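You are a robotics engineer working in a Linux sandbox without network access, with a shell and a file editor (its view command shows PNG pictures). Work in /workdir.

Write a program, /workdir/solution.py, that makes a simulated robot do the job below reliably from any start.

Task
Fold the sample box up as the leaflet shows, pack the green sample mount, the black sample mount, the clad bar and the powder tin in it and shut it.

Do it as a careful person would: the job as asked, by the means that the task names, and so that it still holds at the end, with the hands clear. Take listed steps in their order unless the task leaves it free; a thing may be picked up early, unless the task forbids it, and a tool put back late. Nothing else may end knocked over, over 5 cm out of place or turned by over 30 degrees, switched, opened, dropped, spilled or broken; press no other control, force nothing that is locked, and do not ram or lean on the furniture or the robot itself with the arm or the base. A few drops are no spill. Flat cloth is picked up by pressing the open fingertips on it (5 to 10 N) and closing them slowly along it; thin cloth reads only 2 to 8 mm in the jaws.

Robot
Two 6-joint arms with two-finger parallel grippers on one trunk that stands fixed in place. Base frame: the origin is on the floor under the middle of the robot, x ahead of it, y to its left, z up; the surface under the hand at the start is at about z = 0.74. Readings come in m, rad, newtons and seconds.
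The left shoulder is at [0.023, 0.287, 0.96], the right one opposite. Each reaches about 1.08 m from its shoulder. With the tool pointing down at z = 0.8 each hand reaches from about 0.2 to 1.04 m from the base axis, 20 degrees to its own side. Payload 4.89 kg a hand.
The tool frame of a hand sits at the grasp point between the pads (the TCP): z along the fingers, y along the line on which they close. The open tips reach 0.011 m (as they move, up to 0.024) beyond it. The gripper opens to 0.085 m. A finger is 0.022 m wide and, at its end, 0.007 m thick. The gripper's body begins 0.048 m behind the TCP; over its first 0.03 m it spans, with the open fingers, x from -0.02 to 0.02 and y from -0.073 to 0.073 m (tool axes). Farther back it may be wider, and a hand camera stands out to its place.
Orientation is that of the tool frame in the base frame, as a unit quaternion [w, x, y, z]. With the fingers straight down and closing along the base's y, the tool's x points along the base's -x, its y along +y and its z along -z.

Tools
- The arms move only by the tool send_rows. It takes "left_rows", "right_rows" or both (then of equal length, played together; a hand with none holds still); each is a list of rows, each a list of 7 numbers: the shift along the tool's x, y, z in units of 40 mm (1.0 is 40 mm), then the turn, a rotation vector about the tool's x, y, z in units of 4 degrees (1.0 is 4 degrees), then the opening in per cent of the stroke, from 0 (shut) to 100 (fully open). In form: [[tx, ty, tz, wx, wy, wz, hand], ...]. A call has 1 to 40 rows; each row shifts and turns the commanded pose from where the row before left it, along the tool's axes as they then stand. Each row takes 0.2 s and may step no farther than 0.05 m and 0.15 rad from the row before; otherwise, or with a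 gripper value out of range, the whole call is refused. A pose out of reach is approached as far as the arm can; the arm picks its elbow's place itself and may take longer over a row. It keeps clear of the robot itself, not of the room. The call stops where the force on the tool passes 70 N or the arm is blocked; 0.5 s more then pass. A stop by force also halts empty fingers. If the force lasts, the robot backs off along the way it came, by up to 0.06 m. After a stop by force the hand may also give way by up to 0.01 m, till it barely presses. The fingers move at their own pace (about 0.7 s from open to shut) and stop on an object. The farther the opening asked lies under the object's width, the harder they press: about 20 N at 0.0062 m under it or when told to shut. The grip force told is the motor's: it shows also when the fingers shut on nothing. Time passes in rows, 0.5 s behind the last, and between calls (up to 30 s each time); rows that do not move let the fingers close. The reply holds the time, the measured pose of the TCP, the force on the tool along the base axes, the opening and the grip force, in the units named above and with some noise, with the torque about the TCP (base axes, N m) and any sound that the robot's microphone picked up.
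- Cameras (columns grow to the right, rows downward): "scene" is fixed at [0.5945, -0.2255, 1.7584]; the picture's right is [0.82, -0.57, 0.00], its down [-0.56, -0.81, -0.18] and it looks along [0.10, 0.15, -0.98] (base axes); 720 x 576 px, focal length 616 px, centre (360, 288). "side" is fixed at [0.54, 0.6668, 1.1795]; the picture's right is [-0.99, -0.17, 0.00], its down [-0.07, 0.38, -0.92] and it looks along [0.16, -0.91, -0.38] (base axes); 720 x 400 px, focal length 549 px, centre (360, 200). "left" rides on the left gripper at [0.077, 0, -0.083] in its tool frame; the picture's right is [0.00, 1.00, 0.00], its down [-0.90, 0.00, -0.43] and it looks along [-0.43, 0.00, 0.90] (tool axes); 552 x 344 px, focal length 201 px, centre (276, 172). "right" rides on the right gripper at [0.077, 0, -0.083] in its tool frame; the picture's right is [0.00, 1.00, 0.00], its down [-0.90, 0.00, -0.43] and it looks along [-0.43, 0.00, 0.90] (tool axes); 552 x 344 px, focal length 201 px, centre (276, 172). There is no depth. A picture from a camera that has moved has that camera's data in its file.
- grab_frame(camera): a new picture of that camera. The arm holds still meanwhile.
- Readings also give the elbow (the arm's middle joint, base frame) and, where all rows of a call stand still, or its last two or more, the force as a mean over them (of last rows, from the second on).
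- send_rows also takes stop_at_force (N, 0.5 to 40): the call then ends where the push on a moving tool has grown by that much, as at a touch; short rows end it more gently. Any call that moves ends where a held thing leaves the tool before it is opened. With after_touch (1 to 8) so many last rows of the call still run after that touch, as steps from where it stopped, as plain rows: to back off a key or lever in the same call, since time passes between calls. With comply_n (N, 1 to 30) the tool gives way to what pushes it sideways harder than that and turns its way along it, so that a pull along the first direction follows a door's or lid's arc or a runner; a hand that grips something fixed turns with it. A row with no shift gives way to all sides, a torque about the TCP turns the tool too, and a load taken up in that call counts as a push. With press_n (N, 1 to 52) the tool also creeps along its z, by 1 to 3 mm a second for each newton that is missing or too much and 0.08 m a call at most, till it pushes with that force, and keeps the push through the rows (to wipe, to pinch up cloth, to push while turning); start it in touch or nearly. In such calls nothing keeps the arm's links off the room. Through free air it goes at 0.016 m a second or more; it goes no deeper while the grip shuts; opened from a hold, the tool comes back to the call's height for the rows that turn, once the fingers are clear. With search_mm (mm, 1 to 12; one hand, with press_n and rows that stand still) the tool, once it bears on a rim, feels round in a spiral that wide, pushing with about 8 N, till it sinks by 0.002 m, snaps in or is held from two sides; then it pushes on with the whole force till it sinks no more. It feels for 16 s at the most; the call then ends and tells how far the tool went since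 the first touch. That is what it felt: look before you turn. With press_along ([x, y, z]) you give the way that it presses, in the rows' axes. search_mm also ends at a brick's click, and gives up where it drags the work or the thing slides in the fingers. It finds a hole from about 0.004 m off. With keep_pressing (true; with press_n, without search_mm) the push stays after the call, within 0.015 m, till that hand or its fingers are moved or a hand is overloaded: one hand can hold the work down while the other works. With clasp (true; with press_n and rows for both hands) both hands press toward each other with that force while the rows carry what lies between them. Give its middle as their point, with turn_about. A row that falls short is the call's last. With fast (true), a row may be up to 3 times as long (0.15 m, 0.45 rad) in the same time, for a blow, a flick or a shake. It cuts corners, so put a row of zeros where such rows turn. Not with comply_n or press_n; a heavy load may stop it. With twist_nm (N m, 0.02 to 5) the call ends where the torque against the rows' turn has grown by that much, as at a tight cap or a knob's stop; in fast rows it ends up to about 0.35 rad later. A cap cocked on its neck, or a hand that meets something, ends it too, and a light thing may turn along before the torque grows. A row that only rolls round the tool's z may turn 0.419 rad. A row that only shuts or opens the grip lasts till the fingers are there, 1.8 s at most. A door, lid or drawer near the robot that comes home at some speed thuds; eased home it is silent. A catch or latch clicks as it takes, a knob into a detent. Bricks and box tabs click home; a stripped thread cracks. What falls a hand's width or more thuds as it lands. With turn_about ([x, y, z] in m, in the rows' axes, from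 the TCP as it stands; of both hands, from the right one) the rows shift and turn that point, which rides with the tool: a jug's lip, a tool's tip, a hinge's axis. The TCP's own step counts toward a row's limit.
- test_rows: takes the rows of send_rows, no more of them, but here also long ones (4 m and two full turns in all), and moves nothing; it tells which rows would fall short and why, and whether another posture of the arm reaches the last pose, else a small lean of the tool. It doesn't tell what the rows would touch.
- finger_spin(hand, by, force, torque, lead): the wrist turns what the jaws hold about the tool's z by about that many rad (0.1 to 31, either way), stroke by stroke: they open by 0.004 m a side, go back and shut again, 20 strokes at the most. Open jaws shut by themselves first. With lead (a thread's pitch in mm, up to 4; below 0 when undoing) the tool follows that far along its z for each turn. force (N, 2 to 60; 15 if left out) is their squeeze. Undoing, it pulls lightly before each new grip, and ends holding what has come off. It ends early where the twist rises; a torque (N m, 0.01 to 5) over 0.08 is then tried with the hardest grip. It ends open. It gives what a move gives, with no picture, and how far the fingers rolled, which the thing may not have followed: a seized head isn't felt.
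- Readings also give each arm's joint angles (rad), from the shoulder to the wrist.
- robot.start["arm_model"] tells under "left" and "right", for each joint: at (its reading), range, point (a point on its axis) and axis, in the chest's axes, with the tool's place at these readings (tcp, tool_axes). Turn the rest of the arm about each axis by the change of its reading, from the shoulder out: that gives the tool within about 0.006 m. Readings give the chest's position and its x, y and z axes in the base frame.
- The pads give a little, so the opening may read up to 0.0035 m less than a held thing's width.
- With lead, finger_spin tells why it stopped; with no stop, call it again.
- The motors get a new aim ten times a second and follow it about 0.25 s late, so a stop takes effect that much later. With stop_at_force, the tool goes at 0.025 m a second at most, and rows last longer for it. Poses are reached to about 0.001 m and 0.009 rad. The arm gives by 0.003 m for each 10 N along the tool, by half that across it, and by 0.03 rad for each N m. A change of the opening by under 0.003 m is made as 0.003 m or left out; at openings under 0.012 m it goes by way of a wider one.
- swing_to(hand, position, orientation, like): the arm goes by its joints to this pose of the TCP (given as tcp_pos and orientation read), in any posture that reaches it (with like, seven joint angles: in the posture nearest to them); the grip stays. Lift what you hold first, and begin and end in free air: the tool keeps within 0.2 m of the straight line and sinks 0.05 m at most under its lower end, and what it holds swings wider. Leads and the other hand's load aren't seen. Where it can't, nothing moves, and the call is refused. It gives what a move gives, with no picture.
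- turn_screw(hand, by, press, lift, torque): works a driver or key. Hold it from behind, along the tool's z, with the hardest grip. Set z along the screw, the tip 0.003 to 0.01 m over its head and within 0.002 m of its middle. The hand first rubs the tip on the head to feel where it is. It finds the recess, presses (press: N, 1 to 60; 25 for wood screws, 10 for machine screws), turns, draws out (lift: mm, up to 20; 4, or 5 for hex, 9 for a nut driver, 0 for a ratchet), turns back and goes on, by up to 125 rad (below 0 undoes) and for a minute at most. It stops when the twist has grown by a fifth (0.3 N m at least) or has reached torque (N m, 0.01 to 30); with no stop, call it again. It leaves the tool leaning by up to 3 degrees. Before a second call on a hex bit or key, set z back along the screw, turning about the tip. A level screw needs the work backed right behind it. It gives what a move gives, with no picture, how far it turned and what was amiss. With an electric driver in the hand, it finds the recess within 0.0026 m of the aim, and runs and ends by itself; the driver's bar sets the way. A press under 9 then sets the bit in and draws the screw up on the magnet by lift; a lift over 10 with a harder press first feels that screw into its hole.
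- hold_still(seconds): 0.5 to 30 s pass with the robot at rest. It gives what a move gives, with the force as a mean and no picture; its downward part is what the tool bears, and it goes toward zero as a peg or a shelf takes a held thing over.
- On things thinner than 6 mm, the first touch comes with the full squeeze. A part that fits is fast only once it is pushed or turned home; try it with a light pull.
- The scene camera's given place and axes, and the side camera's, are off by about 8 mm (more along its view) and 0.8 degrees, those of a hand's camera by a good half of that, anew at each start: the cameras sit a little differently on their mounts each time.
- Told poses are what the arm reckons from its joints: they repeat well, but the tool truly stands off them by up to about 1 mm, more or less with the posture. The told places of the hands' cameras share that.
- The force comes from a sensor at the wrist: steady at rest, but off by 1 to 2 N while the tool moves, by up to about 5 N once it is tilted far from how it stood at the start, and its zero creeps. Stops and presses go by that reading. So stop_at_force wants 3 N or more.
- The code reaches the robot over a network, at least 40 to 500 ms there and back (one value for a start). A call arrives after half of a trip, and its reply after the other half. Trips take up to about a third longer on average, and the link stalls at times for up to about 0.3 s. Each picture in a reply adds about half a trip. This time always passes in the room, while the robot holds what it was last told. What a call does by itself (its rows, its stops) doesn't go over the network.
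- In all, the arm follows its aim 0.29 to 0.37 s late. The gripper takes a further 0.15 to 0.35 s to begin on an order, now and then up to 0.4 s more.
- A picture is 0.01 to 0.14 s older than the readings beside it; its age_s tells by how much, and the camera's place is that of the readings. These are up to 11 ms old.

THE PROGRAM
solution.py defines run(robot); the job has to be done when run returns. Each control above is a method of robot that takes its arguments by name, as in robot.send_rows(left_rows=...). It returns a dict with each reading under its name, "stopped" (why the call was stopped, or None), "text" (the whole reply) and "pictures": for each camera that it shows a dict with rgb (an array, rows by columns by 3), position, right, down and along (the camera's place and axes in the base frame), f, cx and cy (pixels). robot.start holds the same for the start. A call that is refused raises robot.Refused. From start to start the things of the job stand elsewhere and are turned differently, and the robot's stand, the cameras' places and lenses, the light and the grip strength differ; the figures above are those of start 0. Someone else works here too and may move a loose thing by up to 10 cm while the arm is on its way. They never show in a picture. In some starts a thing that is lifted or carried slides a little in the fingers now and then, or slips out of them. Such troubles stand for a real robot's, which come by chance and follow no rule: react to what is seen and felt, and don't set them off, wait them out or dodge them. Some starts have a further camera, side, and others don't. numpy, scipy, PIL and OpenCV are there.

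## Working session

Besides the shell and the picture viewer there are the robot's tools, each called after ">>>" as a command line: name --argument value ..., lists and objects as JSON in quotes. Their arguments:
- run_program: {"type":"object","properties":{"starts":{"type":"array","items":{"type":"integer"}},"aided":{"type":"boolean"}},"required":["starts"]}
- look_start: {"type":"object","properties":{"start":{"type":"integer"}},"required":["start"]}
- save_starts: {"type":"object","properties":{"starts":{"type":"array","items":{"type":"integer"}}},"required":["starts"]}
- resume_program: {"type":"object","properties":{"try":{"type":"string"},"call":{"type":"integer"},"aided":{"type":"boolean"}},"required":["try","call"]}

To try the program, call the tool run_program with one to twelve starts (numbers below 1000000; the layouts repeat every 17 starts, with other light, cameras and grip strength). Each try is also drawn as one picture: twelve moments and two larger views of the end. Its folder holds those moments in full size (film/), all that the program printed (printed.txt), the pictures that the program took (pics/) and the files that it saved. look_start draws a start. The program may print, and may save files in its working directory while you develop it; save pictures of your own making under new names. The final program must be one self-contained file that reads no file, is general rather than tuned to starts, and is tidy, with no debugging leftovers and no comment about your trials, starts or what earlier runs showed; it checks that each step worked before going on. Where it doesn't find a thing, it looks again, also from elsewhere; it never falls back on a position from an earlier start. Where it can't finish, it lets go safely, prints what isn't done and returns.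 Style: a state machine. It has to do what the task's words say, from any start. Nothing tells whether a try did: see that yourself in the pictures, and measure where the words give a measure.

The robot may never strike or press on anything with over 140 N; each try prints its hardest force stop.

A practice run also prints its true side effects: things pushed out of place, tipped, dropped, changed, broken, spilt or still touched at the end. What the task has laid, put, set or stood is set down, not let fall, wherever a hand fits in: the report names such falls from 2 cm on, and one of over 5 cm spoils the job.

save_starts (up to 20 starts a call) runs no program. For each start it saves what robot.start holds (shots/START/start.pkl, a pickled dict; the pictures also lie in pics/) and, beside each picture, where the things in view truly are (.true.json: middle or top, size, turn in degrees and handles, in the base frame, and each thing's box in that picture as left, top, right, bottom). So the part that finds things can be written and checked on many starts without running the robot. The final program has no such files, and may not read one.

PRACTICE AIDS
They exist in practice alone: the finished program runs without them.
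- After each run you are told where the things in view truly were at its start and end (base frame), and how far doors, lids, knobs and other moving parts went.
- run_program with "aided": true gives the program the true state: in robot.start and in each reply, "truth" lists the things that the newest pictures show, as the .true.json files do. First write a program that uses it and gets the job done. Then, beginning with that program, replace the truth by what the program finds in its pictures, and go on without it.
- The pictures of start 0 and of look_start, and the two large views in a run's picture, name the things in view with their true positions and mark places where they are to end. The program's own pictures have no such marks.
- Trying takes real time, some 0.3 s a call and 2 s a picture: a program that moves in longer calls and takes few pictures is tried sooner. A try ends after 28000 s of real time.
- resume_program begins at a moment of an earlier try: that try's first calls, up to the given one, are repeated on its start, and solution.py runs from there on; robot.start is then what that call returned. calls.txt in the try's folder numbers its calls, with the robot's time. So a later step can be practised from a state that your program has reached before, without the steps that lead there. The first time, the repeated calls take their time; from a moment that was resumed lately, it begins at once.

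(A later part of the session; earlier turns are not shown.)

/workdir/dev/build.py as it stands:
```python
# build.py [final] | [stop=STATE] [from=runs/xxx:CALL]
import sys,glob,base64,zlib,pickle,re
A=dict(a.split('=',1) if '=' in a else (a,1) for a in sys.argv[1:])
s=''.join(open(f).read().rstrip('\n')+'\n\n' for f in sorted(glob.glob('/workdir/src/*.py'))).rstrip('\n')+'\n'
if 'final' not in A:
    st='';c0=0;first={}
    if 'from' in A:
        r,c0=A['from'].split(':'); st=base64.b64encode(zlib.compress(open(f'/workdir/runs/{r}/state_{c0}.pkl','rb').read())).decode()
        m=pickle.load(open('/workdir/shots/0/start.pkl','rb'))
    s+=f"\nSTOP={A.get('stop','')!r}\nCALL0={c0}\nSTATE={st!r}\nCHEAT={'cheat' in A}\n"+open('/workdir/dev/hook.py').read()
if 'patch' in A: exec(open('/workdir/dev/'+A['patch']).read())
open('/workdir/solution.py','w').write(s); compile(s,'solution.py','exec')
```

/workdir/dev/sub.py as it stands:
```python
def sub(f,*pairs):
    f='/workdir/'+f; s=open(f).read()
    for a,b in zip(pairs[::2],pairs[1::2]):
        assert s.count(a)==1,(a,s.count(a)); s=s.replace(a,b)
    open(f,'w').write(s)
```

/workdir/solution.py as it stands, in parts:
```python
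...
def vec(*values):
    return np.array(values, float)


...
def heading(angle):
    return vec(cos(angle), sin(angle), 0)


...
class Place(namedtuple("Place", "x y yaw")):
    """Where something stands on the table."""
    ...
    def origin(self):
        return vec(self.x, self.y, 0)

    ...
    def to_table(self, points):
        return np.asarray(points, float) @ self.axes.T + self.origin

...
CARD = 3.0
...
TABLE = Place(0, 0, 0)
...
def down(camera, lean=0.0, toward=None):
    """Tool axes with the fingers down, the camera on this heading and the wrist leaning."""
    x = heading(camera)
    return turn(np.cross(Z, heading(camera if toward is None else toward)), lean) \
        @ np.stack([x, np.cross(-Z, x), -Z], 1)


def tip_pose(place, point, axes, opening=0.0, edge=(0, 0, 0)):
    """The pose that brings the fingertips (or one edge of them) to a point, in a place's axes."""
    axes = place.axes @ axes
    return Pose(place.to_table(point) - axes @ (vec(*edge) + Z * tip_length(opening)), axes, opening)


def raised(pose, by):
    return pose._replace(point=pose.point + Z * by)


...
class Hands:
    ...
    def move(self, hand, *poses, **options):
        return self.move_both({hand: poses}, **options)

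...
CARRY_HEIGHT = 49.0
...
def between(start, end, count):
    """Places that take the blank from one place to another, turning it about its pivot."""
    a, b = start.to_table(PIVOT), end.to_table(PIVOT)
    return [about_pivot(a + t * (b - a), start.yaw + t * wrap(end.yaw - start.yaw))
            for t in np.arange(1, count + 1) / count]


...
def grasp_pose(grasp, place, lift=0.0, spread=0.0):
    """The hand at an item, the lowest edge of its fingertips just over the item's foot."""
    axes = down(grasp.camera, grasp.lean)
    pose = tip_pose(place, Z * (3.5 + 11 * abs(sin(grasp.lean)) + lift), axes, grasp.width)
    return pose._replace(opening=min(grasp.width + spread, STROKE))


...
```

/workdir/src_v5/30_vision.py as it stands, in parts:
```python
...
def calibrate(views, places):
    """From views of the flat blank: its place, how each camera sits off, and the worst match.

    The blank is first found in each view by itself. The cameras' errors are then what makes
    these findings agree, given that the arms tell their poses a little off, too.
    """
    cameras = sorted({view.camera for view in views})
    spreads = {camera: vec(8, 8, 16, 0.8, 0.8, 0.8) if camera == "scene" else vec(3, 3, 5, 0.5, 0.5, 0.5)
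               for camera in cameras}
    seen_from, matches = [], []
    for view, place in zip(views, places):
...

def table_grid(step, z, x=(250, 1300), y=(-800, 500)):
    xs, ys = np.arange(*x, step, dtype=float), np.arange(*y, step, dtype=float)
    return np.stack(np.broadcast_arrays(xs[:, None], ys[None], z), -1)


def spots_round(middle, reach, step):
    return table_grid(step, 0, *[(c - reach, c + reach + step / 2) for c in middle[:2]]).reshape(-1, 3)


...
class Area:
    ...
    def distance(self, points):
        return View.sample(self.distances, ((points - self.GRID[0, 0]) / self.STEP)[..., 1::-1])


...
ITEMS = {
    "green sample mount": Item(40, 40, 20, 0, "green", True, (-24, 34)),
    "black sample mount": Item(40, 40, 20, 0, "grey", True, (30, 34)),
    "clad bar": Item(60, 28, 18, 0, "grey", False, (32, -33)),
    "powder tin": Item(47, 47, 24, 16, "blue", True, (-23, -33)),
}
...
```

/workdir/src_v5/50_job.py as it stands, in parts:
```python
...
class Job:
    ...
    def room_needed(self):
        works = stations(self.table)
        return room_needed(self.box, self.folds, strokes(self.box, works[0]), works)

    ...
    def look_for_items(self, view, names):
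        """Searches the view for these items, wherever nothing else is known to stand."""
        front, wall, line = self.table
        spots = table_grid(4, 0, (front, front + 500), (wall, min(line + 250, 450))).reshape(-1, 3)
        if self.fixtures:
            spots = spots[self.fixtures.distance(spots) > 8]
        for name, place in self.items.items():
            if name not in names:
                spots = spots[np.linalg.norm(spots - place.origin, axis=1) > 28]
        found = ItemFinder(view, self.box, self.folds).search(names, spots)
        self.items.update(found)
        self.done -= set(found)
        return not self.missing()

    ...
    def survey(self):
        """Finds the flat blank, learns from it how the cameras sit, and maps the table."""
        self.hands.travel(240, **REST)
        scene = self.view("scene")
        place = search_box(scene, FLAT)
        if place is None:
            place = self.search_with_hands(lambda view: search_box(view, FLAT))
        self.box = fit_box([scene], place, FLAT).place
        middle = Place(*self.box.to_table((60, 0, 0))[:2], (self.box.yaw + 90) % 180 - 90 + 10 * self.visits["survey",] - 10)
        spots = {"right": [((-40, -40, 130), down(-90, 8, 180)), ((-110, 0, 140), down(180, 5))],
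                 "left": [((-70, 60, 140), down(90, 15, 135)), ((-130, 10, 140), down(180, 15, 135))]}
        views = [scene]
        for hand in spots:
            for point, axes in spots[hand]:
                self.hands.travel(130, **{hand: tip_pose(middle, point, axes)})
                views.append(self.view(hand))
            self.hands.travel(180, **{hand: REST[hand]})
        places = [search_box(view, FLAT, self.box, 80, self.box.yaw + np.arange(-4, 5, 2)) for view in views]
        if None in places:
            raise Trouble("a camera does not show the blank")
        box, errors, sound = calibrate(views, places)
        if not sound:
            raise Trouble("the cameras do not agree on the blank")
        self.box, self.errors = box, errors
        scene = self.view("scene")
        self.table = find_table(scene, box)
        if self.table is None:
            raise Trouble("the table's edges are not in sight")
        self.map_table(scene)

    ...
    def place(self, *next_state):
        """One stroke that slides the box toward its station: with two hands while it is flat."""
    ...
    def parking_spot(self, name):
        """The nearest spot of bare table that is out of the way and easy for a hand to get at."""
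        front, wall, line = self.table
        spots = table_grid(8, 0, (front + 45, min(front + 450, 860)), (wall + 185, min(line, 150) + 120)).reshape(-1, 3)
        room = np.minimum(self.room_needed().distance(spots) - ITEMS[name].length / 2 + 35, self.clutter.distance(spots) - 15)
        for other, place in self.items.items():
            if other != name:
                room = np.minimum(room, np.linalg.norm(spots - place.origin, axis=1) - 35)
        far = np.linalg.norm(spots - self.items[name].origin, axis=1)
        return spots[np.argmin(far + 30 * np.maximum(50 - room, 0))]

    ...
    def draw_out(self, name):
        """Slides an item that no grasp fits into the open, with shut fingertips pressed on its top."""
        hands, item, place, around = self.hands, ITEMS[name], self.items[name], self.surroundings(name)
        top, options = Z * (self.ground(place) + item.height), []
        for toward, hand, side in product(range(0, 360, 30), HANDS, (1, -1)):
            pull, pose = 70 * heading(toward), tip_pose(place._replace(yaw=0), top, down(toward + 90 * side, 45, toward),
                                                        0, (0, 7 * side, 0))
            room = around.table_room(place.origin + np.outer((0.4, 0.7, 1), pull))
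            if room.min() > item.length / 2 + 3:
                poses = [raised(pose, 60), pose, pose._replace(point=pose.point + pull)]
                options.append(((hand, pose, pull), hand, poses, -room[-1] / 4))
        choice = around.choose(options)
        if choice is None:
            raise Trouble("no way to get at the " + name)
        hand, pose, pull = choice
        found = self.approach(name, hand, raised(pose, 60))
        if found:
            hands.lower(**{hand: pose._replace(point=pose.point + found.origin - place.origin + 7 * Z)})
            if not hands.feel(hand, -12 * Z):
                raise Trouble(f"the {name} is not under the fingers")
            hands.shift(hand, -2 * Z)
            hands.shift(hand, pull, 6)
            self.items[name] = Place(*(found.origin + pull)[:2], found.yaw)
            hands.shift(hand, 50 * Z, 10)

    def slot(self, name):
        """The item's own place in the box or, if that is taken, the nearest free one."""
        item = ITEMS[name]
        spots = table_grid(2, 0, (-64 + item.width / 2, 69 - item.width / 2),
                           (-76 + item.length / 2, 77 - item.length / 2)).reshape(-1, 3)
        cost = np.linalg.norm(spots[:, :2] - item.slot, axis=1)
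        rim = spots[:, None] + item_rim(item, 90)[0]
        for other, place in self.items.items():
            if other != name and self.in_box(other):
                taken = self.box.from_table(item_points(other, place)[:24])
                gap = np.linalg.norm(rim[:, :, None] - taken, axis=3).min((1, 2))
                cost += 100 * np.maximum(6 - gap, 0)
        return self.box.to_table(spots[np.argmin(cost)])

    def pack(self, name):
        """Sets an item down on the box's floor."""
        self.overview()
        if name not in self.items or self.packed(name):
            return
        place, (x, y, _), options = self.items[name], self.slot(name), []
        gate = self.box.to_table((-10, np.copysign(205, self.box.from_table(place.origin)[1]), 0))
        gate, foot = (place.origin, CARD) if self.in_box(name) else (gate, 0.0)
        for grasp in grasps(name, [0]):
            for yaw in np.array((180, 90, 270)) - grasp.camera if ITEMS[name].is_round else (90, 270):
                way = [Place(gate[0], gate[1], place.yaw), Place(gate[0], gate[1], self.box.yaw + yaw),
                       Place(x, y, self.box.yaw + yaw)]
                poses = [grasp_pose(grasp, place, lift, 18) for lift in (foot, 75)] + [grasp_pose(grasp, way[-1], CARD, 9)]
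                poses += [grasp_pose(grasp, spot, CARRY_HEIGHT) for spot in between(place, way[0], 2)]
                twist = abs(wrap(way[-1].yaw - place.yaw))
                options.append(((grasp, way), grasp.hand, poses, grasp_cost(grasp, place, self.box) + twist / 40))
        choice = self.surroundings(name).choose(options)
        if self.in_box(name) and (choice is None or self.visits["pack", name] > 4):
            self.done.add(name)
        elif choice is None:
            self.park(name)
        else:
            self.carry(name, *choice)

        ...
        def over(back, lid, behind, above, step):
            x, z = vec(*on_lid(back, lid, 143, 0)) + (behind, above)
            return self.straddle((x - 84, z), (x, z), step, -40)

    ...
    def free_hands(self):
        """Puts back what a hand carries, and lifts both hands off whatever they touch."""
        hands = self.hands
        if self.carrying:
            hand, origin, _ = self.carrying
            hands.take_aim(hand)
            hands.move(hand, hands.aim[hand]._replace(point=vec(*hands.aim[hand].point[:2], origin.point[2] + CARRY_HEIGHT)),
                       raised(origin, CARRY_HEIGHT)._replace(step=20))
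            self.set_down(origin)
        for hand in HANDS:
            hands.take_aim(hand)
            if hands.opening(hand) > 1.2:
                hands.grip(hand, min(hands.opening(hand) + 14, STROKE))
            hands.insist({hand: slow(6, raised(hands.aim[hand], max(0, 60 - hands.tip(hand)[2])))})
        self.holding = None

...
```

```bash
cd /workdir && python3 - <<'E'
exec(open('dev/sub.py').read())
sub('src/50_job.py',
'''        middle = Place(*self.box.to_table((60, 0, 0))[:2], (self.box.yaw + 90) % 180 - 90 + 10 * self.visits["survey",] - 10)
''','''        yaw = (self.box.yaw + 90) % 180 - 90 + 10 * (self.visits["survey",] - 1)
        middle = Place(*self.box.to_table((60, 0, 0))[:2], yaw)
''',
'''        spots = table_grid(8, 0, (front + 45, min(front + 450, 860)), (wall + 185, min(line, 150) + 120)).reshape(-1, 3)
        room = np.minimum(self.room_needed().distance(spots) - ITEMS[name].length / 2 + 35, self.clutter.distance(spots) - 15)
''','''        spots = table_spots(8, (front + 45, min(front + 450, 860)), (wall + 185, min(line, 150) + 120))
        room = np.minimum(self.room_needed().distance(spots) - ITEMS[name].length / 2 + 35,
                          self.clutter.distance(spots) - 15)
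''',
'''            pull, pose = 70 * heading(toward), tip_pose(place._replace(yaw=0), top, down(toward + 90 * side, 45, toward),
                                                        0, (0, 7 * side, 0))
''','''            pull = 70 * heading(toward)
            pose = tip_pose(TABLE, place.origin + top, down(toward + 90 * side, 45, toward), 0, (0, 7 * side, 0))
''',
'''                poses = [grasp_pose(grasp, place, lift, 18) for lift in (foot, 75)] + [grasp_pose(grasp, way[-1], CARD, 9)]
                poses += [grasp_pose(grasp, spot, CARRY_HEIGHT) for spot in between(place, way[0], 2)]
''','''                poses = [grasp_pose(grasp, place, lift, 18) for lift in (foot, 75)]
                poses += [grasp_pose(grasp, way[-1], CARD, 9)]
                poses += [grasp_pose(grasp, spot, CARRY_HEIGHT) for spot in between(place, way[0], 2)]
''',
'''            hands.move(hand, hands.aim[hand]._replace(point=vec(*hands.aim[hand].point[:2], origin.point[2] + CARRY_HEIGHT)),
                       raised(origin, CARRY_HEIGHT)._replace(step=20))
''','''            now, over = hands.aim[hand], raised(origin, CARRY_HEIGHT)._replace(step=20)
            hands.move(hand, raised(now, over.point[2] - now.point[2]), over)
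''',
'''        spots = table_grid(4, 0, (front, front + 500), (wall, min(line + 250, 450))).reshape(-1, 3)
''','''        spots = table_spots(4, (front, front + 500), (wall, min(line + 250, 450)))
''',
'''        spots = table_grid(2, 0, (-64 + item.width / 2, 69 - item.width / 2),
                           (-76 + item.length / 2, 77 - item.length / 2)).reshape(-1, 3)
''','''        spots = table_spots(2, (-64 + item.width / 2, 69 - item.width / 2),
                            (-76 + item.length / 2, 77 - item.length / 2))
''',
)
sub('src/30_vision.py',
'''def spots_round(middle, reach, step):
    return table_grid(step, 0, *[(c - reach, c + reach + step / 2) for c in middle[:2]]).reshape(-1, 3)
''','''def table_spots(step, x, y):
    return table_grid(step, 0, x, y).reshape(-1, 3)


def spots_round(middle, reach, step):
    return table_spots(step, *[(c - reach, c + reach + step / 2) for c in middle[:2]])
''',
'''def table_grid(step, z, x=(250, 1300), y=(-800, 500)):''','''def table_grid(step, z, x, y):''',
'''    """From views of the flat blank: its place, how each camera sits off, and the worst match.
''','''    """From views of the flat blank: its place, how each camera sits off, and whether all that is sound.
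''')
E
grep -n "table_grid(" src/*.py; python3 dev/build.py final; awk 'length>120{print FILENAME":"FNR": "length}' solution.py; time python3 dev/dry.py 2 8 9 15 4 2>&1 | tail -30
```

```text
src/30_vision.py:223:def table_grid(step, z, x, y):
src/30_vision.py:229:    return table_grid(step, 0, x, y).reshape(-1, 3)
src/30_vision.py:252:        grid = table_grid(step, CARD, (300 - half, 1100 + half), (-650 - half, 350 + half))
src/30_vision.py:254:        grid = table_grid(step, CARD, *[(c - within - half, c + within + half) for c in near[:2]])
src/30_vision.py:310:    GRID = table_grid(STEP, 0, (250, 1300), (-900, 500))
The box is folded, packed and shut.
2 (np.float64(550.0),) 829 s 11 park black [l 40 -180 0>691,60] place place bend back wall bend right wing bend left wing bend flap place [l 40 -150 0>623,-118] [l 40 -180 0>676,-113] [r 28 157 0>684,-181] [r 47 -180 0>630,-184] squeeze_flap
     {'roll_front/arms': 1, 'bend back wall/elbow r': 0.46, 'shut/arms': 9}
The box is folded, packed and shut.
8 (np.float64(400.0),) 761 s 8 place bend back wall bend right wing bend left wing bend flap [l 40 -180 0>498,-118] [l 40 -180 0>551,-113] [r 28 -110 0>559,-181] [r 47 -180 0>505,-184] squeeze_flap
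     {'roll_front/arms': 1, 'shut/arms': 9}
The box is folded, packed and shut.
9 (np.float64(500.0),) 810 s 10 park black [l 40 -180 0>641,54] place bend back wall bend right wing bend left wing bend flap [l 40 -180 0>573,-118] [l 40 -180 0>626,-113] [r 28 -146 -34>681,-410] [r 28 -146 0>634,-181] [r 47 -180 0>580,-184] squeeze_flap
     {'roll_front/arms': 1, 'bend back wall/elbow r': 0.46, 'shut/arms': 9}
The box is folded, packed and shut.
15 (np.float64(550.0),) 878 s 11 park green [l 40 -180 0>611,52] park black [l 40 -180 12>739,68] place place bend back wall bend right wing bend left wing bend flap place [l 40 -180 0>623,-118] [l 40 -180 0>676,-113] [r 28 139 12>859,-404] [r 28 139 0>684,-181] [r 47 -180 0>630,-184] squeeze_flap
     {'park black/elbow l': 0.43, 'roll_front/arms': 1, 'bend back wall/elbow r': 0.46, 'shut/arms': 9}
The box is folded, packed and shut.
4 (np.float64(400.0),) 911 s 11 park black [l 40 -180 0>509,68] park clad bar [r 28 112 0>813,-372] place place place place place bend back wall bend right wing bend left wing bend flap [l 40 -180 0>498,-118] [l 40 -180 0>551,-113] [r 28 112 0>559,-181] [r 47 -180 0>505,-184] squeeze_flap
     {'roll_front/arms': 1, 'shut/arms': 9}
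real	0m52.926s
user	0m51.929s
sys	0m0.941s
```

>>> run_program --starts '[122,123,128,129,130,131,132,133,136,121,134,127]' --aided false

```text
start 122: the program ran to its end; ended at 1083 s after 494 calls; force stops 0; side effects: none; picture: runs/057_start122/film.png
truly, at the start (base frame, m): sample box middle [0.736, -0.228, 0.741], turned -83.0 degrees; green sample mount middle [0.597, 0.034, 0.75], turned 178.0 degrees; sample box inside top [0.738, -0.228, 0.743], turned -83.0 degrees; black sample mount middle [0.647, -0.044, 0.75], turned -179.0 degrees; clad bar middle [0.672, -0.482, 0.749], turned -129.0 degrees; powder tin middle [0.882, -0.448, 0.752], turned 118.0 degrees; sample box right front ear middle [0.652, -0.35, 0.741], turned to 0.0 degrees (shut 90.0, open 0.0); sample box right side middle [0.749, -0.338, 0.741], turned to 0.0 degrees (shut 90.0, open 0.0); outer cone middle [0.78, 0.215, 0.876], turned -90.0 degrees; sample box inner wall middle [0.596, -0.245, 0.741], turned to 0.0 degrees (shut 90.0, open 0.0); sample box wall top middle [0.618, -0.242, 0.741], turned to 0.0 degrees (shut 90.0, open 0.0); union nut middle [0.78, 0.215, 0.839], turned -90.0 degrees; sample box front wall middle [0.641, -0.239, 0.741], turned to -0.0 degrees (shut 90.0, open 0.0); sample box left front ear middle [0.626, -0.129, 0.741], turned to 0.0 degrees (shut 90.0, open 0.0); sample box right back ear middle [0.844, -0.327, 0.741], turned to 0.0 degrees (shut 90.0, open 0.0); sample box left side middle [0.723, -0.118, 0.741], turned to 0.0 degrees (shut 90.0, open 0.0)
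truly, at the end (base frame, m): sample box middle [0.64, -0.184, 0.741], turned -86.0 degrees; green sample mount middle [0.611, -0.157, 0.753], turned -178.0 degrees; sample box inside top [0.641, -0.184, 0.743], turned -86.0 degrees; black sample mount middle [0.665, -0.153, 0.753], turned -175.0 degrees; clad bar middle [0.673, -0.22, 0.752], turned -86.0 degrees; powder tin middle [0.619, -0.222, 0.755], turned 122.0 degrees; sample box right front ear middle [0.571, -0.256, 0.761], turned to 89.5 degrees (shut 90.0, open 0.0); sample box wall top middle [0.566, -0.189, 0.78], turned to 91.4 degrees (shut 90.0, open 0.0); sample box front wall middle [0.563, -0.189, 0.761], turned to 89.2 degrees (shut 90.0, open 0.0); sample box inner wall middle [0.57, -0.188, 0.761], turned to 87.6 degrees (shut 90.0, open 0.0); sample box lid flap middle [0.576, -0.188, 0.758], turned to 98.2 degrees (shut 90.0, open 0.0); sample box right side middle [0.646, -0.275, 0.761], turned to 89.6 degrees (shut 90.0, open 0.0); sample box left front ear middle [0.562, -0.121, 0.761], turned to 89.5 degrees (shut 90.0, open 0.0); sample box right lid wing middle [0.648, -0.271, 0.762], turned to 87.1 degrees (shut 90.0, open 0.0); sample box lid middle [0.644, -0.184, 0.777], turned to 92.2 degrees (shut 90.0, open 0.0)
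truly, parts that move: sample box right front ear turns from 90 (shut) to 0 (open) degrees: 0 at the start, -48 to 153.6 on the way, 89.5 at the end; sample box right side turns from 90 (shut) to 0 (open) degrees: 0 at the start, -0.1 to 151.3 on the way, 89.6 at the end; sample box inner wall turns from 90 (shut) to 0 (open) degrees: 0 at the start, 0 to 108.9 on the way, 87.6 at the end; sample box wall top turns from 90 (shut) to 0 (open) degrees: 0 at the start, -0.4 to 98.7 on the way, 91.4 at the end; sample box front wall turns from 90 (shut) to 0 (open) degrees: -0 at the start, -0.1 to 90.8 on the way, 89.2 at the end; sample box left front ear turns from 90 (shut) to 0 (open) degrees: 0 at the start, -36.3 to 156.8 on the way, 89.5 at the end; sample box right back ear turns from 90 (shut) to 0 (open) degrees: 0 at the start, -47.9 to 154 on the way, 90.1 at the end; sample box left side turns from 90 (shut) to 0 (open) degrees: 0 at the start, -0.1 to 148.4 on the way, 89.3 at the end
The box is folded, packed and shut.

start 123: the program ran to its end; ended at 1124 s after 531 calls; force stops 0; side effects: none; picture: runs/057_start123/film.png
truly, at the start (base frame, m): sample box middle [0.664, -0.212, 0.742], turned 88.0 degrees; green sample mount middle [0.588, 0.11, 0.75], turned 97.0 degrees; sample box inside top [0.663, -0.212, 0.743], turned 88.0 degrees; black sample mount middle [0.634, -0.017, 0.75], turned -150.0 degrees; clad bar middle [0.612, -0.418, 0.749], turned -68.0 degrees; powder tin middle [0.741, -0.423, 0.752], turned -152.0 degrees; sample box left lid wing middle [0.472, -0.308, 0.741], turned to 0.0 degrees (shut 90.0, open 0.0); sample box left back ear middle [0.566, -0.32, 0.742], turned to 0.0 degrees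 (shut 90.0, open 0.0); outer cone middle [0.63, 0.265, 0.876], turned -90.0 degrees; union nut middle [0.63, 0.265, 0.839], turned -90.0 degrees; sample box left side middle [0.661, -0.323, 0.742], turned to -0.0 degrees (shut 90.0, open 0.0); sample box lid middle [0.477, -0.207, 0.741], turned to 0.1 degrees (shut 90.0, open 0.0); sample box back wall middle [0.568, -0.209, 0.742], turned to -0.1 degrees (shut 90.0, open 0.0); sample box right back ear middle [0.572, -0.098, 0.742], turned to 0.0 degrees (shut 90.0, open 0.0); scrap tray middle [0.71, 0.11, 0.752], turned -90.0 degrees; sample box lid flap middle [0.39, -0.204, 0.741], turned to -0.0 degrees (shut 90.0, open 0.0)
truly, at the end (base frame, m): sample box middle [0.521, -0.143, 0.741], turned -87.0 degrees; green sample mount middle [0.493, -0.11, 0.753], turned 100.0 degrees; sample box inside top [0.522, -0.143, 0.743], turned -87.0 degrees; black sample mount middle [0.548, -0.108, 0.753], turned -147.0 degrees; clad bar middle [0.556, -0.174, 0.752], turned -87.0 degrees; powder tin middle [0.5, -0.176, 0.755], turned -149.0 degrees; sample box right front ear middle [0.45, -0.214, 0.761], turned to 89.5 degrees (shut 90.0, open 0.0); sample box wall top middle [0.447, -0.146, 0.78], turned to 91.2 degrees (shut 90.0, open 0.0); sample box right side middle [0.525, -0.234, 0.761], turned to 89.4 degrees (shut 90.0, open 0.0); sample box right lid wing middle [0.527, -0.23, 0.763], turned to 87.1 degrees (shut 90.0, open 0.0); sample box front wall middle [0.444, -0.146, 0.761], turned to 89.2 degrees (shut 90.0, open 0.0); sample box inner wall middle [0.451, -0.146, 0.761], turned to 87.8 degrees (shut 90.0, open 0.0); sample box lid flap middle [0.456, -0.146, 0.759], turned to 96.9 degrees (shut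 90.0, open 0.0); outer cone middle [0.63, 0.265, 0.876], turned -90.0 degrees; union nut middle [0.63, 0.265, 0.839], turned -90.0 degrees; burnt lens middle [0.6, 0.405, 0.748], turned -90.0 degrees
truly, parts that move: sample box left lid wing turns from 90 (shut) to 0 (open) degrees: 0 at the start, -0.2 to 123.8 on the way, 87.1 at the end; sample box left back ear turns from 90 (shut) to 0 (open) degrees: 0 at the start, -39.8 to 154.4 on the way, 90.1 at the end; sample box left side turns from 90 (shut) to 0 (open) degrees: -0 at the start, -0.1 to 149.2 on the way, 89.3 at the end; sample box lid turns from 90 (shut) to 0 (open) degrees: 0.1 at the start, -0.3 to 91.8 on the way, 91.8 at the end; sample box back wall turns from 90 (shut) to 0 (open) degrees: -0.1 at the start, -0.3 to 86 on the way, 86 at the end; sample box right back ear turns from 90 (shut) to 0 (open) degrees: 0 at the start, -42.9 to 154 on the way, 90 at the end; sample box lid flap turns from 90 (shut) to 0 (open) degrees: -0 at the start, -0.4 to 163.6 on the way, 96.9 at the end; sample box right lid wing turns from 90 (shut) to 0 (open) degrees: 0 at the start, 0 to 123.7 on the way, 87.1 at the end
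The box is folded, packed and shut.

start 128: the program ran to its end; ended at 1158 s after 477 calls; force stops 0; side effects: none; picture: runs/057_start128/film.png
truly, at the start (base frame, m): sample box middle [0.664, -0.183, 0.741], turned -120.0 degrees; green sample mount middle [0.681, 0.134, 0.75], turned 155.0 degrees; sample box inside top [0.665, -0.184, 0.743], turned -120.0 degrees; black sample mount middle [0.72, 0.017, 0.75], turned 121.0 degrees; clad bar middle [0.636, -0.487, 0.749], turned 34.0 degrees; powder tin middle [0.598, -0.375, 0.752], turned 55.0 degrees; sample box left front ear middle [0.634, -0.039, 0.741], turned to 0.0 degrees (shut 90.0, open 0.0); sample box right front ear middle [0.524, -0.231, 0.741], turned to 0.0 degrees (shut 90.0, open 0.0); sample box inner wall middle [0.541, -0.113, 0.741], turned to 0.0 degrees (shut 90.0, open 0.0); outer cone middle [0.73, 0.315, 0.876], turned -90.0 degrees; sample box wall top middle [0.56, -0.124, 0.741], turned to 0.0 degrees (shut 90.0, open 0.0); union nut middle [0.73, 0.315, 0.839], turned -90.0 degrees; sample box front wall middle [0.58, -0.136, 0.741], turned to -0.0 degrees (shut 90.0, open 0.0); sample box right side middle [0.609, -0.28, 0.741], turned to 0.0 degrees (shut 90.0, open 0.0); sample box left side middle [0.719, -0.086, 0.741], turned to 0.0 degrees (shut 90.0, open 0.0); scrap tray middle [0.81, 0.16, 0.752], turned -90.0 degrees
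truly, at the end (base frame, m): sample box middle [0.598, -0.142, 0.741], turned -88.0 degrees; green sample mount middle [0.572, -0.11, 0.753], turned 157.0 degrees; sample box inside top [0.6, -0.142, 0.743], turned -88.0 degrees; black sample mount middle [0.626, -0.108, 0.753], turned 124.0 degrees; clad bar middle [0.631, -0.178, 0.752], turned 92.0 degrees; powder tin middle [0.575, -0.175, 0.755], turned 57.0 degrees; sample box right front ear middle [0.527, -0.213, 0.761], turned to 89.5 degrees (shut 90.0, open 0.0); sample box wall top middle [0.525, -0.145, 0.78], turned to 90.4 degrees (shut 90.0, open 0.0); sample box front wall middle [0.521, -0.145, 0.761], turned to 89.2 degrees (shut 90.0, open 0.0); sample box inner wall middle [0.528, -0.145, 0.761], turned to 88.6 degrees (shut 90.0, open 0.0); sample box lid flap middle [0.535, -0.145, 0.758], turned to 99.1 degrees (shut 90.0, open 0.0); sample box right side middle [0.601, -0.234, 0.761], turned to 89.3 degrees (shut 90.0, open 0.0); sample box right lid wing middle [0.604, -0.23, 0.762], turned to 87.1 degrees (shut 90.0, open 0.0); sample box left front ear middle [0.522, -0.078, 0.761], turned to 89.5 degrees (shut 90.0, open 0.0); sample box lid middle [0.603, -0.142, 0.777], turned to 92.2 degrees (shut 90.0, open 0.0); outer cone middle [0.73, 0.315, 0.876], turned -90.0 degrees
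truly, parts that move: sample box left front ear turns from 90 (shut) to 0 (open) degrees: 0 at the start, -45.6 to 152.8 on the way, 89.5 at the end; sample box right front ear turns from 90 (shut) to 0 (open) degrees: 0 at the start, -39.5 to 154.1 on the way, 89.5 at the end; sample box inner wall turns from 90 (shut) to 0 (open) degrees: 0 at the start, 0 to 109.5 on the way, 88.6 at the end; sample box wall top turns from 90 (shut) to 0 (open) degrees: 0 at the start, -0.4 to 98.6 on the way, 90.4 at the end; sample box front wall turns from 90 (shut) to 0 (open) degrees: -0 at the start, -0 to 90.7 on the way, 89.2 at the end; sample box right side turns from 90 (shut) to 0 (open) degrees: 0 at the start, -0.1 to 149.1 on the way, 89.3 at the end; sample box left side turns from 90 (shut) to 0 (open) degrees: 0 at the start, -0.1 to 150.7 on the way, 89.4 at the end; sample box back wall turns from 90 (shut) to 0 (open) degrees: -0 at the start, -0.3 to 90.6 on the way, 90.6 at the end
pack clad bar: the clad bar slipped out of the fingers
The box is folded, packed and shut.

start 129: the program ran to its end; ended at 1002 s after 453 calls; force stops 0; side effects: none; picture: runs/057_start129/film.png
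truly, at the start (base frame, m): sample box middle [0.613, -0.225, 0.742], turned -64.0 degrees; green sample mount middle [0.466, -0.064, 0.75], turned 173.0 degrees; sample box inside top [0.615, -0.225, 0.743], turned -64.0 degrees; black sample mount middle [0.576, -0.031, 0.75], turned -170.0 degrees; clad bar middle [0.467, -0.442, 0.749], turned 25.0 degrees; powder tin middle [0.61, -0.454, 0.752], turned 139.0 degrees; sample box left side middle [0.564, -0.126, 0.742], turned to -0.0 degrees (shut 90.0, open 0.0); outer cone middle [0.63, 0.215, 0.876], turned -90.0 degrees; sample box left back ear middle [0.65, -0.084, 0.742], turned to 0.0 degrees (shut 90.0, open 0.0); union nut middle [0.63, 0.215, 0.839], turned -90.0 degrees; sample box left front ear middle [0.477, -0.169, 0.742], turned to -0.0 degrees (shut 90.0, open 0.0); scrap tray middle [0.71, 0.06, 0.752], turned -90.0 degrees; sample box left lid wing middle [0.739, -0.051, 0.741], turned to 0.0 degrees (shut 90.0, open 0.0); sample box back wall middle [0.7, -0.183, 0.742], turned to -0.1 degrees (shut 90.0, open 0.0); sample box right front ear middle [0.574, -0.368, 0.742], turned to -0.0 degrees (shut 90.0, open 0.0); sample box inner wall middle [0.486, -0.288, 0.742], turned to 0.0 degrees (shut 90.0, open 0.0)
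truly, at the end (base frame, m): sample box middle [0.522, -0.184, 0.741], turned -83.0 degrees; green sample mount middle [0.491, -0.154, 0.753], turned 179.0 degrees; sample box inside top [0.523, -0.183, 0.743], turned -83.0 degrees; black sample mount middle [0.545, -0.147, 0.753], turned -162.0 degrees; clad bar middle [0.558, -0.215, 0.752], turned 97.0 degrees; powder tin middle [0.503, -0.219, 0.755], turned 147.0 degrees; sample box right front ear middle [0.457, -0.26, 0.761], turned to 89.5 degrees (shut 90.0, open 0.0); sample box wall top middle [0.449, -0.193, 0.781], turned to 89.0 degrees (shut 90.0, open 0.0); sample box front wall middle [0.445, -0.193, 0.761], turned to 89.2 degrees (shut 90.0, open 0.0); sample box inner wall middle [0.452, -0.192, 0.761], turned to 90.0 degrees (shut 90.0, open 0.0); sample box lid flap middle [0.458, -0.192, 0.76], turned to 99.2 degrees (shut 90.0, open 0.0); sample box right side middle [0.533, -0.274, 0.761], turned to 89.5 degrees (shut 90.0, open 0.0); sample box right lid wing middle [0.535, -0.27, 0.763], turned to 87.1 degrees (shut 90.0, open 0.0); sample box lid middle [0.526, -0.183, 0.778], turned to 91.7 degrees (shut 90.0, open 0.0); sample box left front ear middle [0.44, -0.126, 0.761], turned to 89.5 degrees (shut 90.0, open 0.0); burnt lens middle [0.6, 0.355, 0.748], turned -90.0 degrees
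truly, parts that move: sample box left side turns from 90 (shut) to 0 (open) degrees: -0 at the start, -0.1 to 150 on the way, 89.5 at the end; sample box left back ear turns from 90 (shut) to 0 (open) degrees: 0 at the start, -43.1 to 155.3 on the way, 90.4 at the end; sample box left front ear turns from 90 (shut) to 0 (open) degrees: -0 at the start, -43.2 to 154.5 on the way, 89.5 at the end; sample box left lid wing turns from 90 (shut) to 0 (open) degrees: 0 at the start, 0 to 123.5 on the way, 87.1 at the end; sample box back wall turns from 90 (shut) to 0 (open) degrees: -0.1 at the start, -0.3 to 89.4 on the way, 89.4 at the end; sample box right front ear turns from 90 (shut) to 0 (open) degrees: -0 at the start, -44.3 to 152.8 on the way, 89.5 at the end; sample box inner wall turns from 90 (shut) to 0 (open) degrees: 0 at the start, -0.4 to 109 on the way, 90 at the end; sample box wall top turns from 90 (shut) to 0 (open) degrees: 0 at the start, -0.3 to 98.4 on the way, 89 at the end
The box is folded, packed and shut.

start 130: the program ran to its end; ended at 1049 s after 492 calls; force stops 0; side effects: none; picture: runs/057_start130/film.png
truly, at the start (base frame, m): sample box middle [0.579, -0.287, 0.742], turned -104.0 degrees; green sample mount middle [0.566, -0.004, 0.75], turned 153.0 degrees; sample box inside top [0.58, -0.288, 0.743], turned -104.0 degrees; black sample mount middle [0.468, -0.082, 0.75], turned -112.0 degrees; clad bar middle [0.634, -0.481, 0.749], turned -104.0 degrees; powder tin middle [0.769, -0.435, 0.755], turned -49.0 degrees; outer cone middle [0.63, 0.215, 0.876], turned -90.0 degrees; sample box right front ear middle [0.457, -0.37, 0.741], turned to 0.0 degrees (shut 90.0, open 0.0); sample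 box right side middle [0.551, -0.395, 0.741], turned to 0.0 degrees (shut 90.0, open 0.0); union nut middle [0.63, 0.215, 0.839], turned -90.0 degrees; sample box right back ear middle [0.643, -0.418, 0.742], turned to 0.0 degrees (shut 90.0, open 0.0); sample box front wall middle [0.485, -0.263, 0.742], turned to 0.0 degrees (shut 90.0, open 0.0); sample box wall top middle [0.463, -0.258, 0.742], turned to 0.0 degrees (shut 90.0, open 0.0); sample box inner wall middle [0.441, -0.252, 0.742], turned to 0.0 degrees (shut 90.0, open 0.0); scrap tray middle [0.71, 0.06, 0.752], turned -90.0 degrees; sample box left front ear middle [0.512, -0.156, 0.742], turned to -0.0 degrees (shut 90.0, open 0.0)
truly, at the end (base frame, m): sample box middle [0.516, -0.18, 0.741], turned -86.0 degrees; green sample mount middle [0.489, -0.148, 0.753], turned 157.0 degrees; sample box inside top [0.518, -0.18, 0.743], turned -86.0 degrees; black sample mount middle [0.543, -0.144, 0.753], turned -108.0 degrees; clad bar middle [0.549, -0.21, 0.752], turned -86.0 degrees; powder tin middle [0.496, -0.214, 0.755], turned -60.0 degrees; sample box right front ear middle [0.448, -0.253, 0.761], turned to 89.5 degrees (shut 90.0, open 0.0); sample box wall top middle [0.443, -0.186, 0.78], turned to 90.2 degrees (shut 90.0, open 0.0); sample box front wall middle [0.439, -0.186, 0.761], turned to 89.2 degrees (shut 90.0, open 0.0); sample box inner wall middle [0.446, -0.186, 0.761], turned to 88.8 degrees (shut 90.0, open 0.0); sample box lid flap middle [0.453, -0.185, 0.758], turned to 100.3 degrees (shut 90.0, open 0.0); sample box right side middle [0.523, -0.272, 0.761], turned to 89.5 degrees (shut 90.0, open 0.0); sample box right lid wing middle [0.525, -0.268, 0.762], turned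 to 87.1 degrees (shut 90.0, open 0.0); sample box lid middle [0.52, -0.18, 0.777], turned to 92.3 degrees (shut 90.0, open 0.0); sample box left front ear middle [0.437, -0.119, 0.761], turned to 89.5 degrees (shut 90.0, open 0.0); burnt lens middle [0.6, 0.355, 0.748], turned -90.0 degrees
truly, parts that move: sample box right front ear turns from 90 (shut) to 0 (open) degrees: 0 at the start, -48 to 153.3 on the way, 89.5 at the end; sample box right side turns from 90 (shut) to 0 (open) degrees: 0 at the start, -0.1 to 151.3 on the way, 89.5 at the end; sample box right back ear turns from 90 (shut) to 0 (open) degrees: 0 at the start, -47.9 to 153.1 on the way, 90 at the end; sample box front wall turns from 90 (shut) to 0 (open) degrees: 0 at the start, 0 to 90.8 on the way, 89.2 at the end; sample box wall top turns from 90 (shut) to 0 (open) degrees: 0 at the start, -0.4 to 98.6 on the way, 90.2 at the end; sample box inner wall turns from 90 (shut) to 0 (open) degrees: 0 at the start, -0.3 to 108.9 on the way, 88.8 at the end; sample box left front ear turns from 90 (shut) to 0 (open) degrees: -0 at the start, -46.3 to 153 on the way, 89.5 at the end; sample box back wall turns from 90 (shut) to 0 (open) degrees: -0 at the start, -0.3 to 85.9 on the way, 85.9 at the end
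pack powder tin: the powder tin slipped out of the fingers
The box is folded, packed and shut.

start 131: the program ran to its end; ended at 1052 s after 475 calls; force stops 0; side effects: none; picture: runs/057_start131/film.png
truly, at the start (base frame, m): sample box middle [0.562, -0.19, 0.741], turned -65.0 degrees; green sample mount middle [0.535, 0.058, 0.75], turned -35.0 degrees; sample box inside top [0.563, -0.189, 0.743], turned -65.0 degrees; black sample mount middle [0.605, 0.087, 0.75], turned -111.0 degrees; clad bar middle [0.659, -0.488, 0.749], turned -155.0 degrees; powder tin middle [0.581, -0.407, 0.752], turned 88.0 degrees; sample box right front ear middle [0.521, -0.332, 0.741], turned to 0.0 degrees (shut 90.0, open 0.0); outer cone middle [0.63, 0.265, 0.876], turned -90.0 degrees; union nut middle [0.63, 0.265, 0.839], turned -90.0 degrees; sample box right side middle [0.609, -0.29, 0.741], turned to 0.0 degrees (shut 90.0, open 0.0); sample box inner wall middle [0.434, -0.25, 0.741], turned to 0.0 degrees (shut 90.0, open 0.0); sample box wall top middle [0.454, -0.241, 0.741], turned to -0.0 degrees (shut 90.0, open 0.0); sample box front wall middle [0.475, -0.231, 0.741], turned to -0.0 degrees (shut 90.0, open 0.0); sample box left back ear middle [0.601, -0.049, 0.741], turned to 0.0 degrees (shut 90.0, open 0.0); scrap tray middle [0.71, 0.11, 0.752], turned -90.0 degrees; sample box left lid wing middle [0.69, -0.017, 0.741], turned to 0.0 degrees (shut 90.0, open 0.0)
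truly, at the end (base frame, m): sample box middle [0.518, -0.147, 0.741], turned -84.0 degrees; green sample mount middle [0.489, -0.116, 0.753], turned -30.0 degrees; sample box inside top [0.519, -0.147, 0.743], turned -84.0 degrees; black sample mount middle [0.542, -0.11, 0.753], turned -104.0 degrees; clad bar middle [0.552, -0.179, 0.752], turned -84.0 degrees; powder tin middle [0.498, -0.182, 0.755], turned 92.0 degrees; sample box right front ear middle [0.452, -0.222, 0.761], turned to 89.5 degrees (shut 90.0, open 0.0); sample box wall top middle [0.444, -0.155, 0.78], turned to 91.5 degrees (shut 90.0, open 0.0); sample box front wall middle [0.441, -0.155, 0.761], turned to 89.2 degrees (shut 90.0, open 0.0); sample box inner wall middle [0.448, -0.154, 0.761], turned to 87.4 degrees (shut 90.0, open 0.0); sample box right side middle [0.528, -0.238, 0.761], turned to 89.5 degrees (shut 90.0, open 0.0); sample box right lid wing middle [0.53, -0.234, 0.762], turned to 87.1 degrees (shut 90.0, open 0.0); sample box lid flap middle [0.454, -0.154, 0.759], turned to 98.8 degrees (shut 90.0, open 0.0); outer cone middle [0.63, 0.265, 0.876], turned -90.0 degrees; union nut middle [0.63, 0.265, 0.839], turned -90.0 degrees; burnt lens middle [0.6, 0.405, 0.748], turned -90.0 degrees
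truly, parts that move: sample box right front ear turns from 90 (shut) to 0 (open) degrees: 0 at the start, -44.4 to 154 on the way, 89.5 at the end; sample box right side turns from 90 (shut) to 0 (open) degrees: 0 at the start, -0.1 to 150.4 on the way, 89.5 at the end; sample box inner wall turns from 90 (shut) to 0 (open) degrees: 0 at the start, -0.2 to 108.7 on the way, 87.4 at the end; sample box wall top turns from 90 (shut) to 0 (open) degrees: -0 at the start, -0.3 to 98.5 on the way, 91.5 at the end; sample box front wall turns from 90 (shut) to 0 (open) degrees: -0 at the start, -0 to 90.7 on the way, 89.2 at the end; sample box left back ear turns from 90 (shut) to 0 (open) degrees: 0 at the start, -42 to 155.7 on the way, 90.2 at the end; sample box left lid wing turns from 90 (shut) to 0 (open) degrees: 0 at the start, 0 to 123.5 on the way, 87.1 at the end; sample box left front ear turns from 90 (shut) to 0 (open) degrees: 0 at the start, -42 to 155 on the way, 89.5 at the end
pack green sample mount: the green sample mount slipped out of the fingers
pack powder tin: the powder tin slipped out of the fingers
The box is folded, packed and shut.

start 132: the program ran to its end; ended at 989 s after 454 calls; force stops 0; side effects: none; picture: runs/057_start132/film.png
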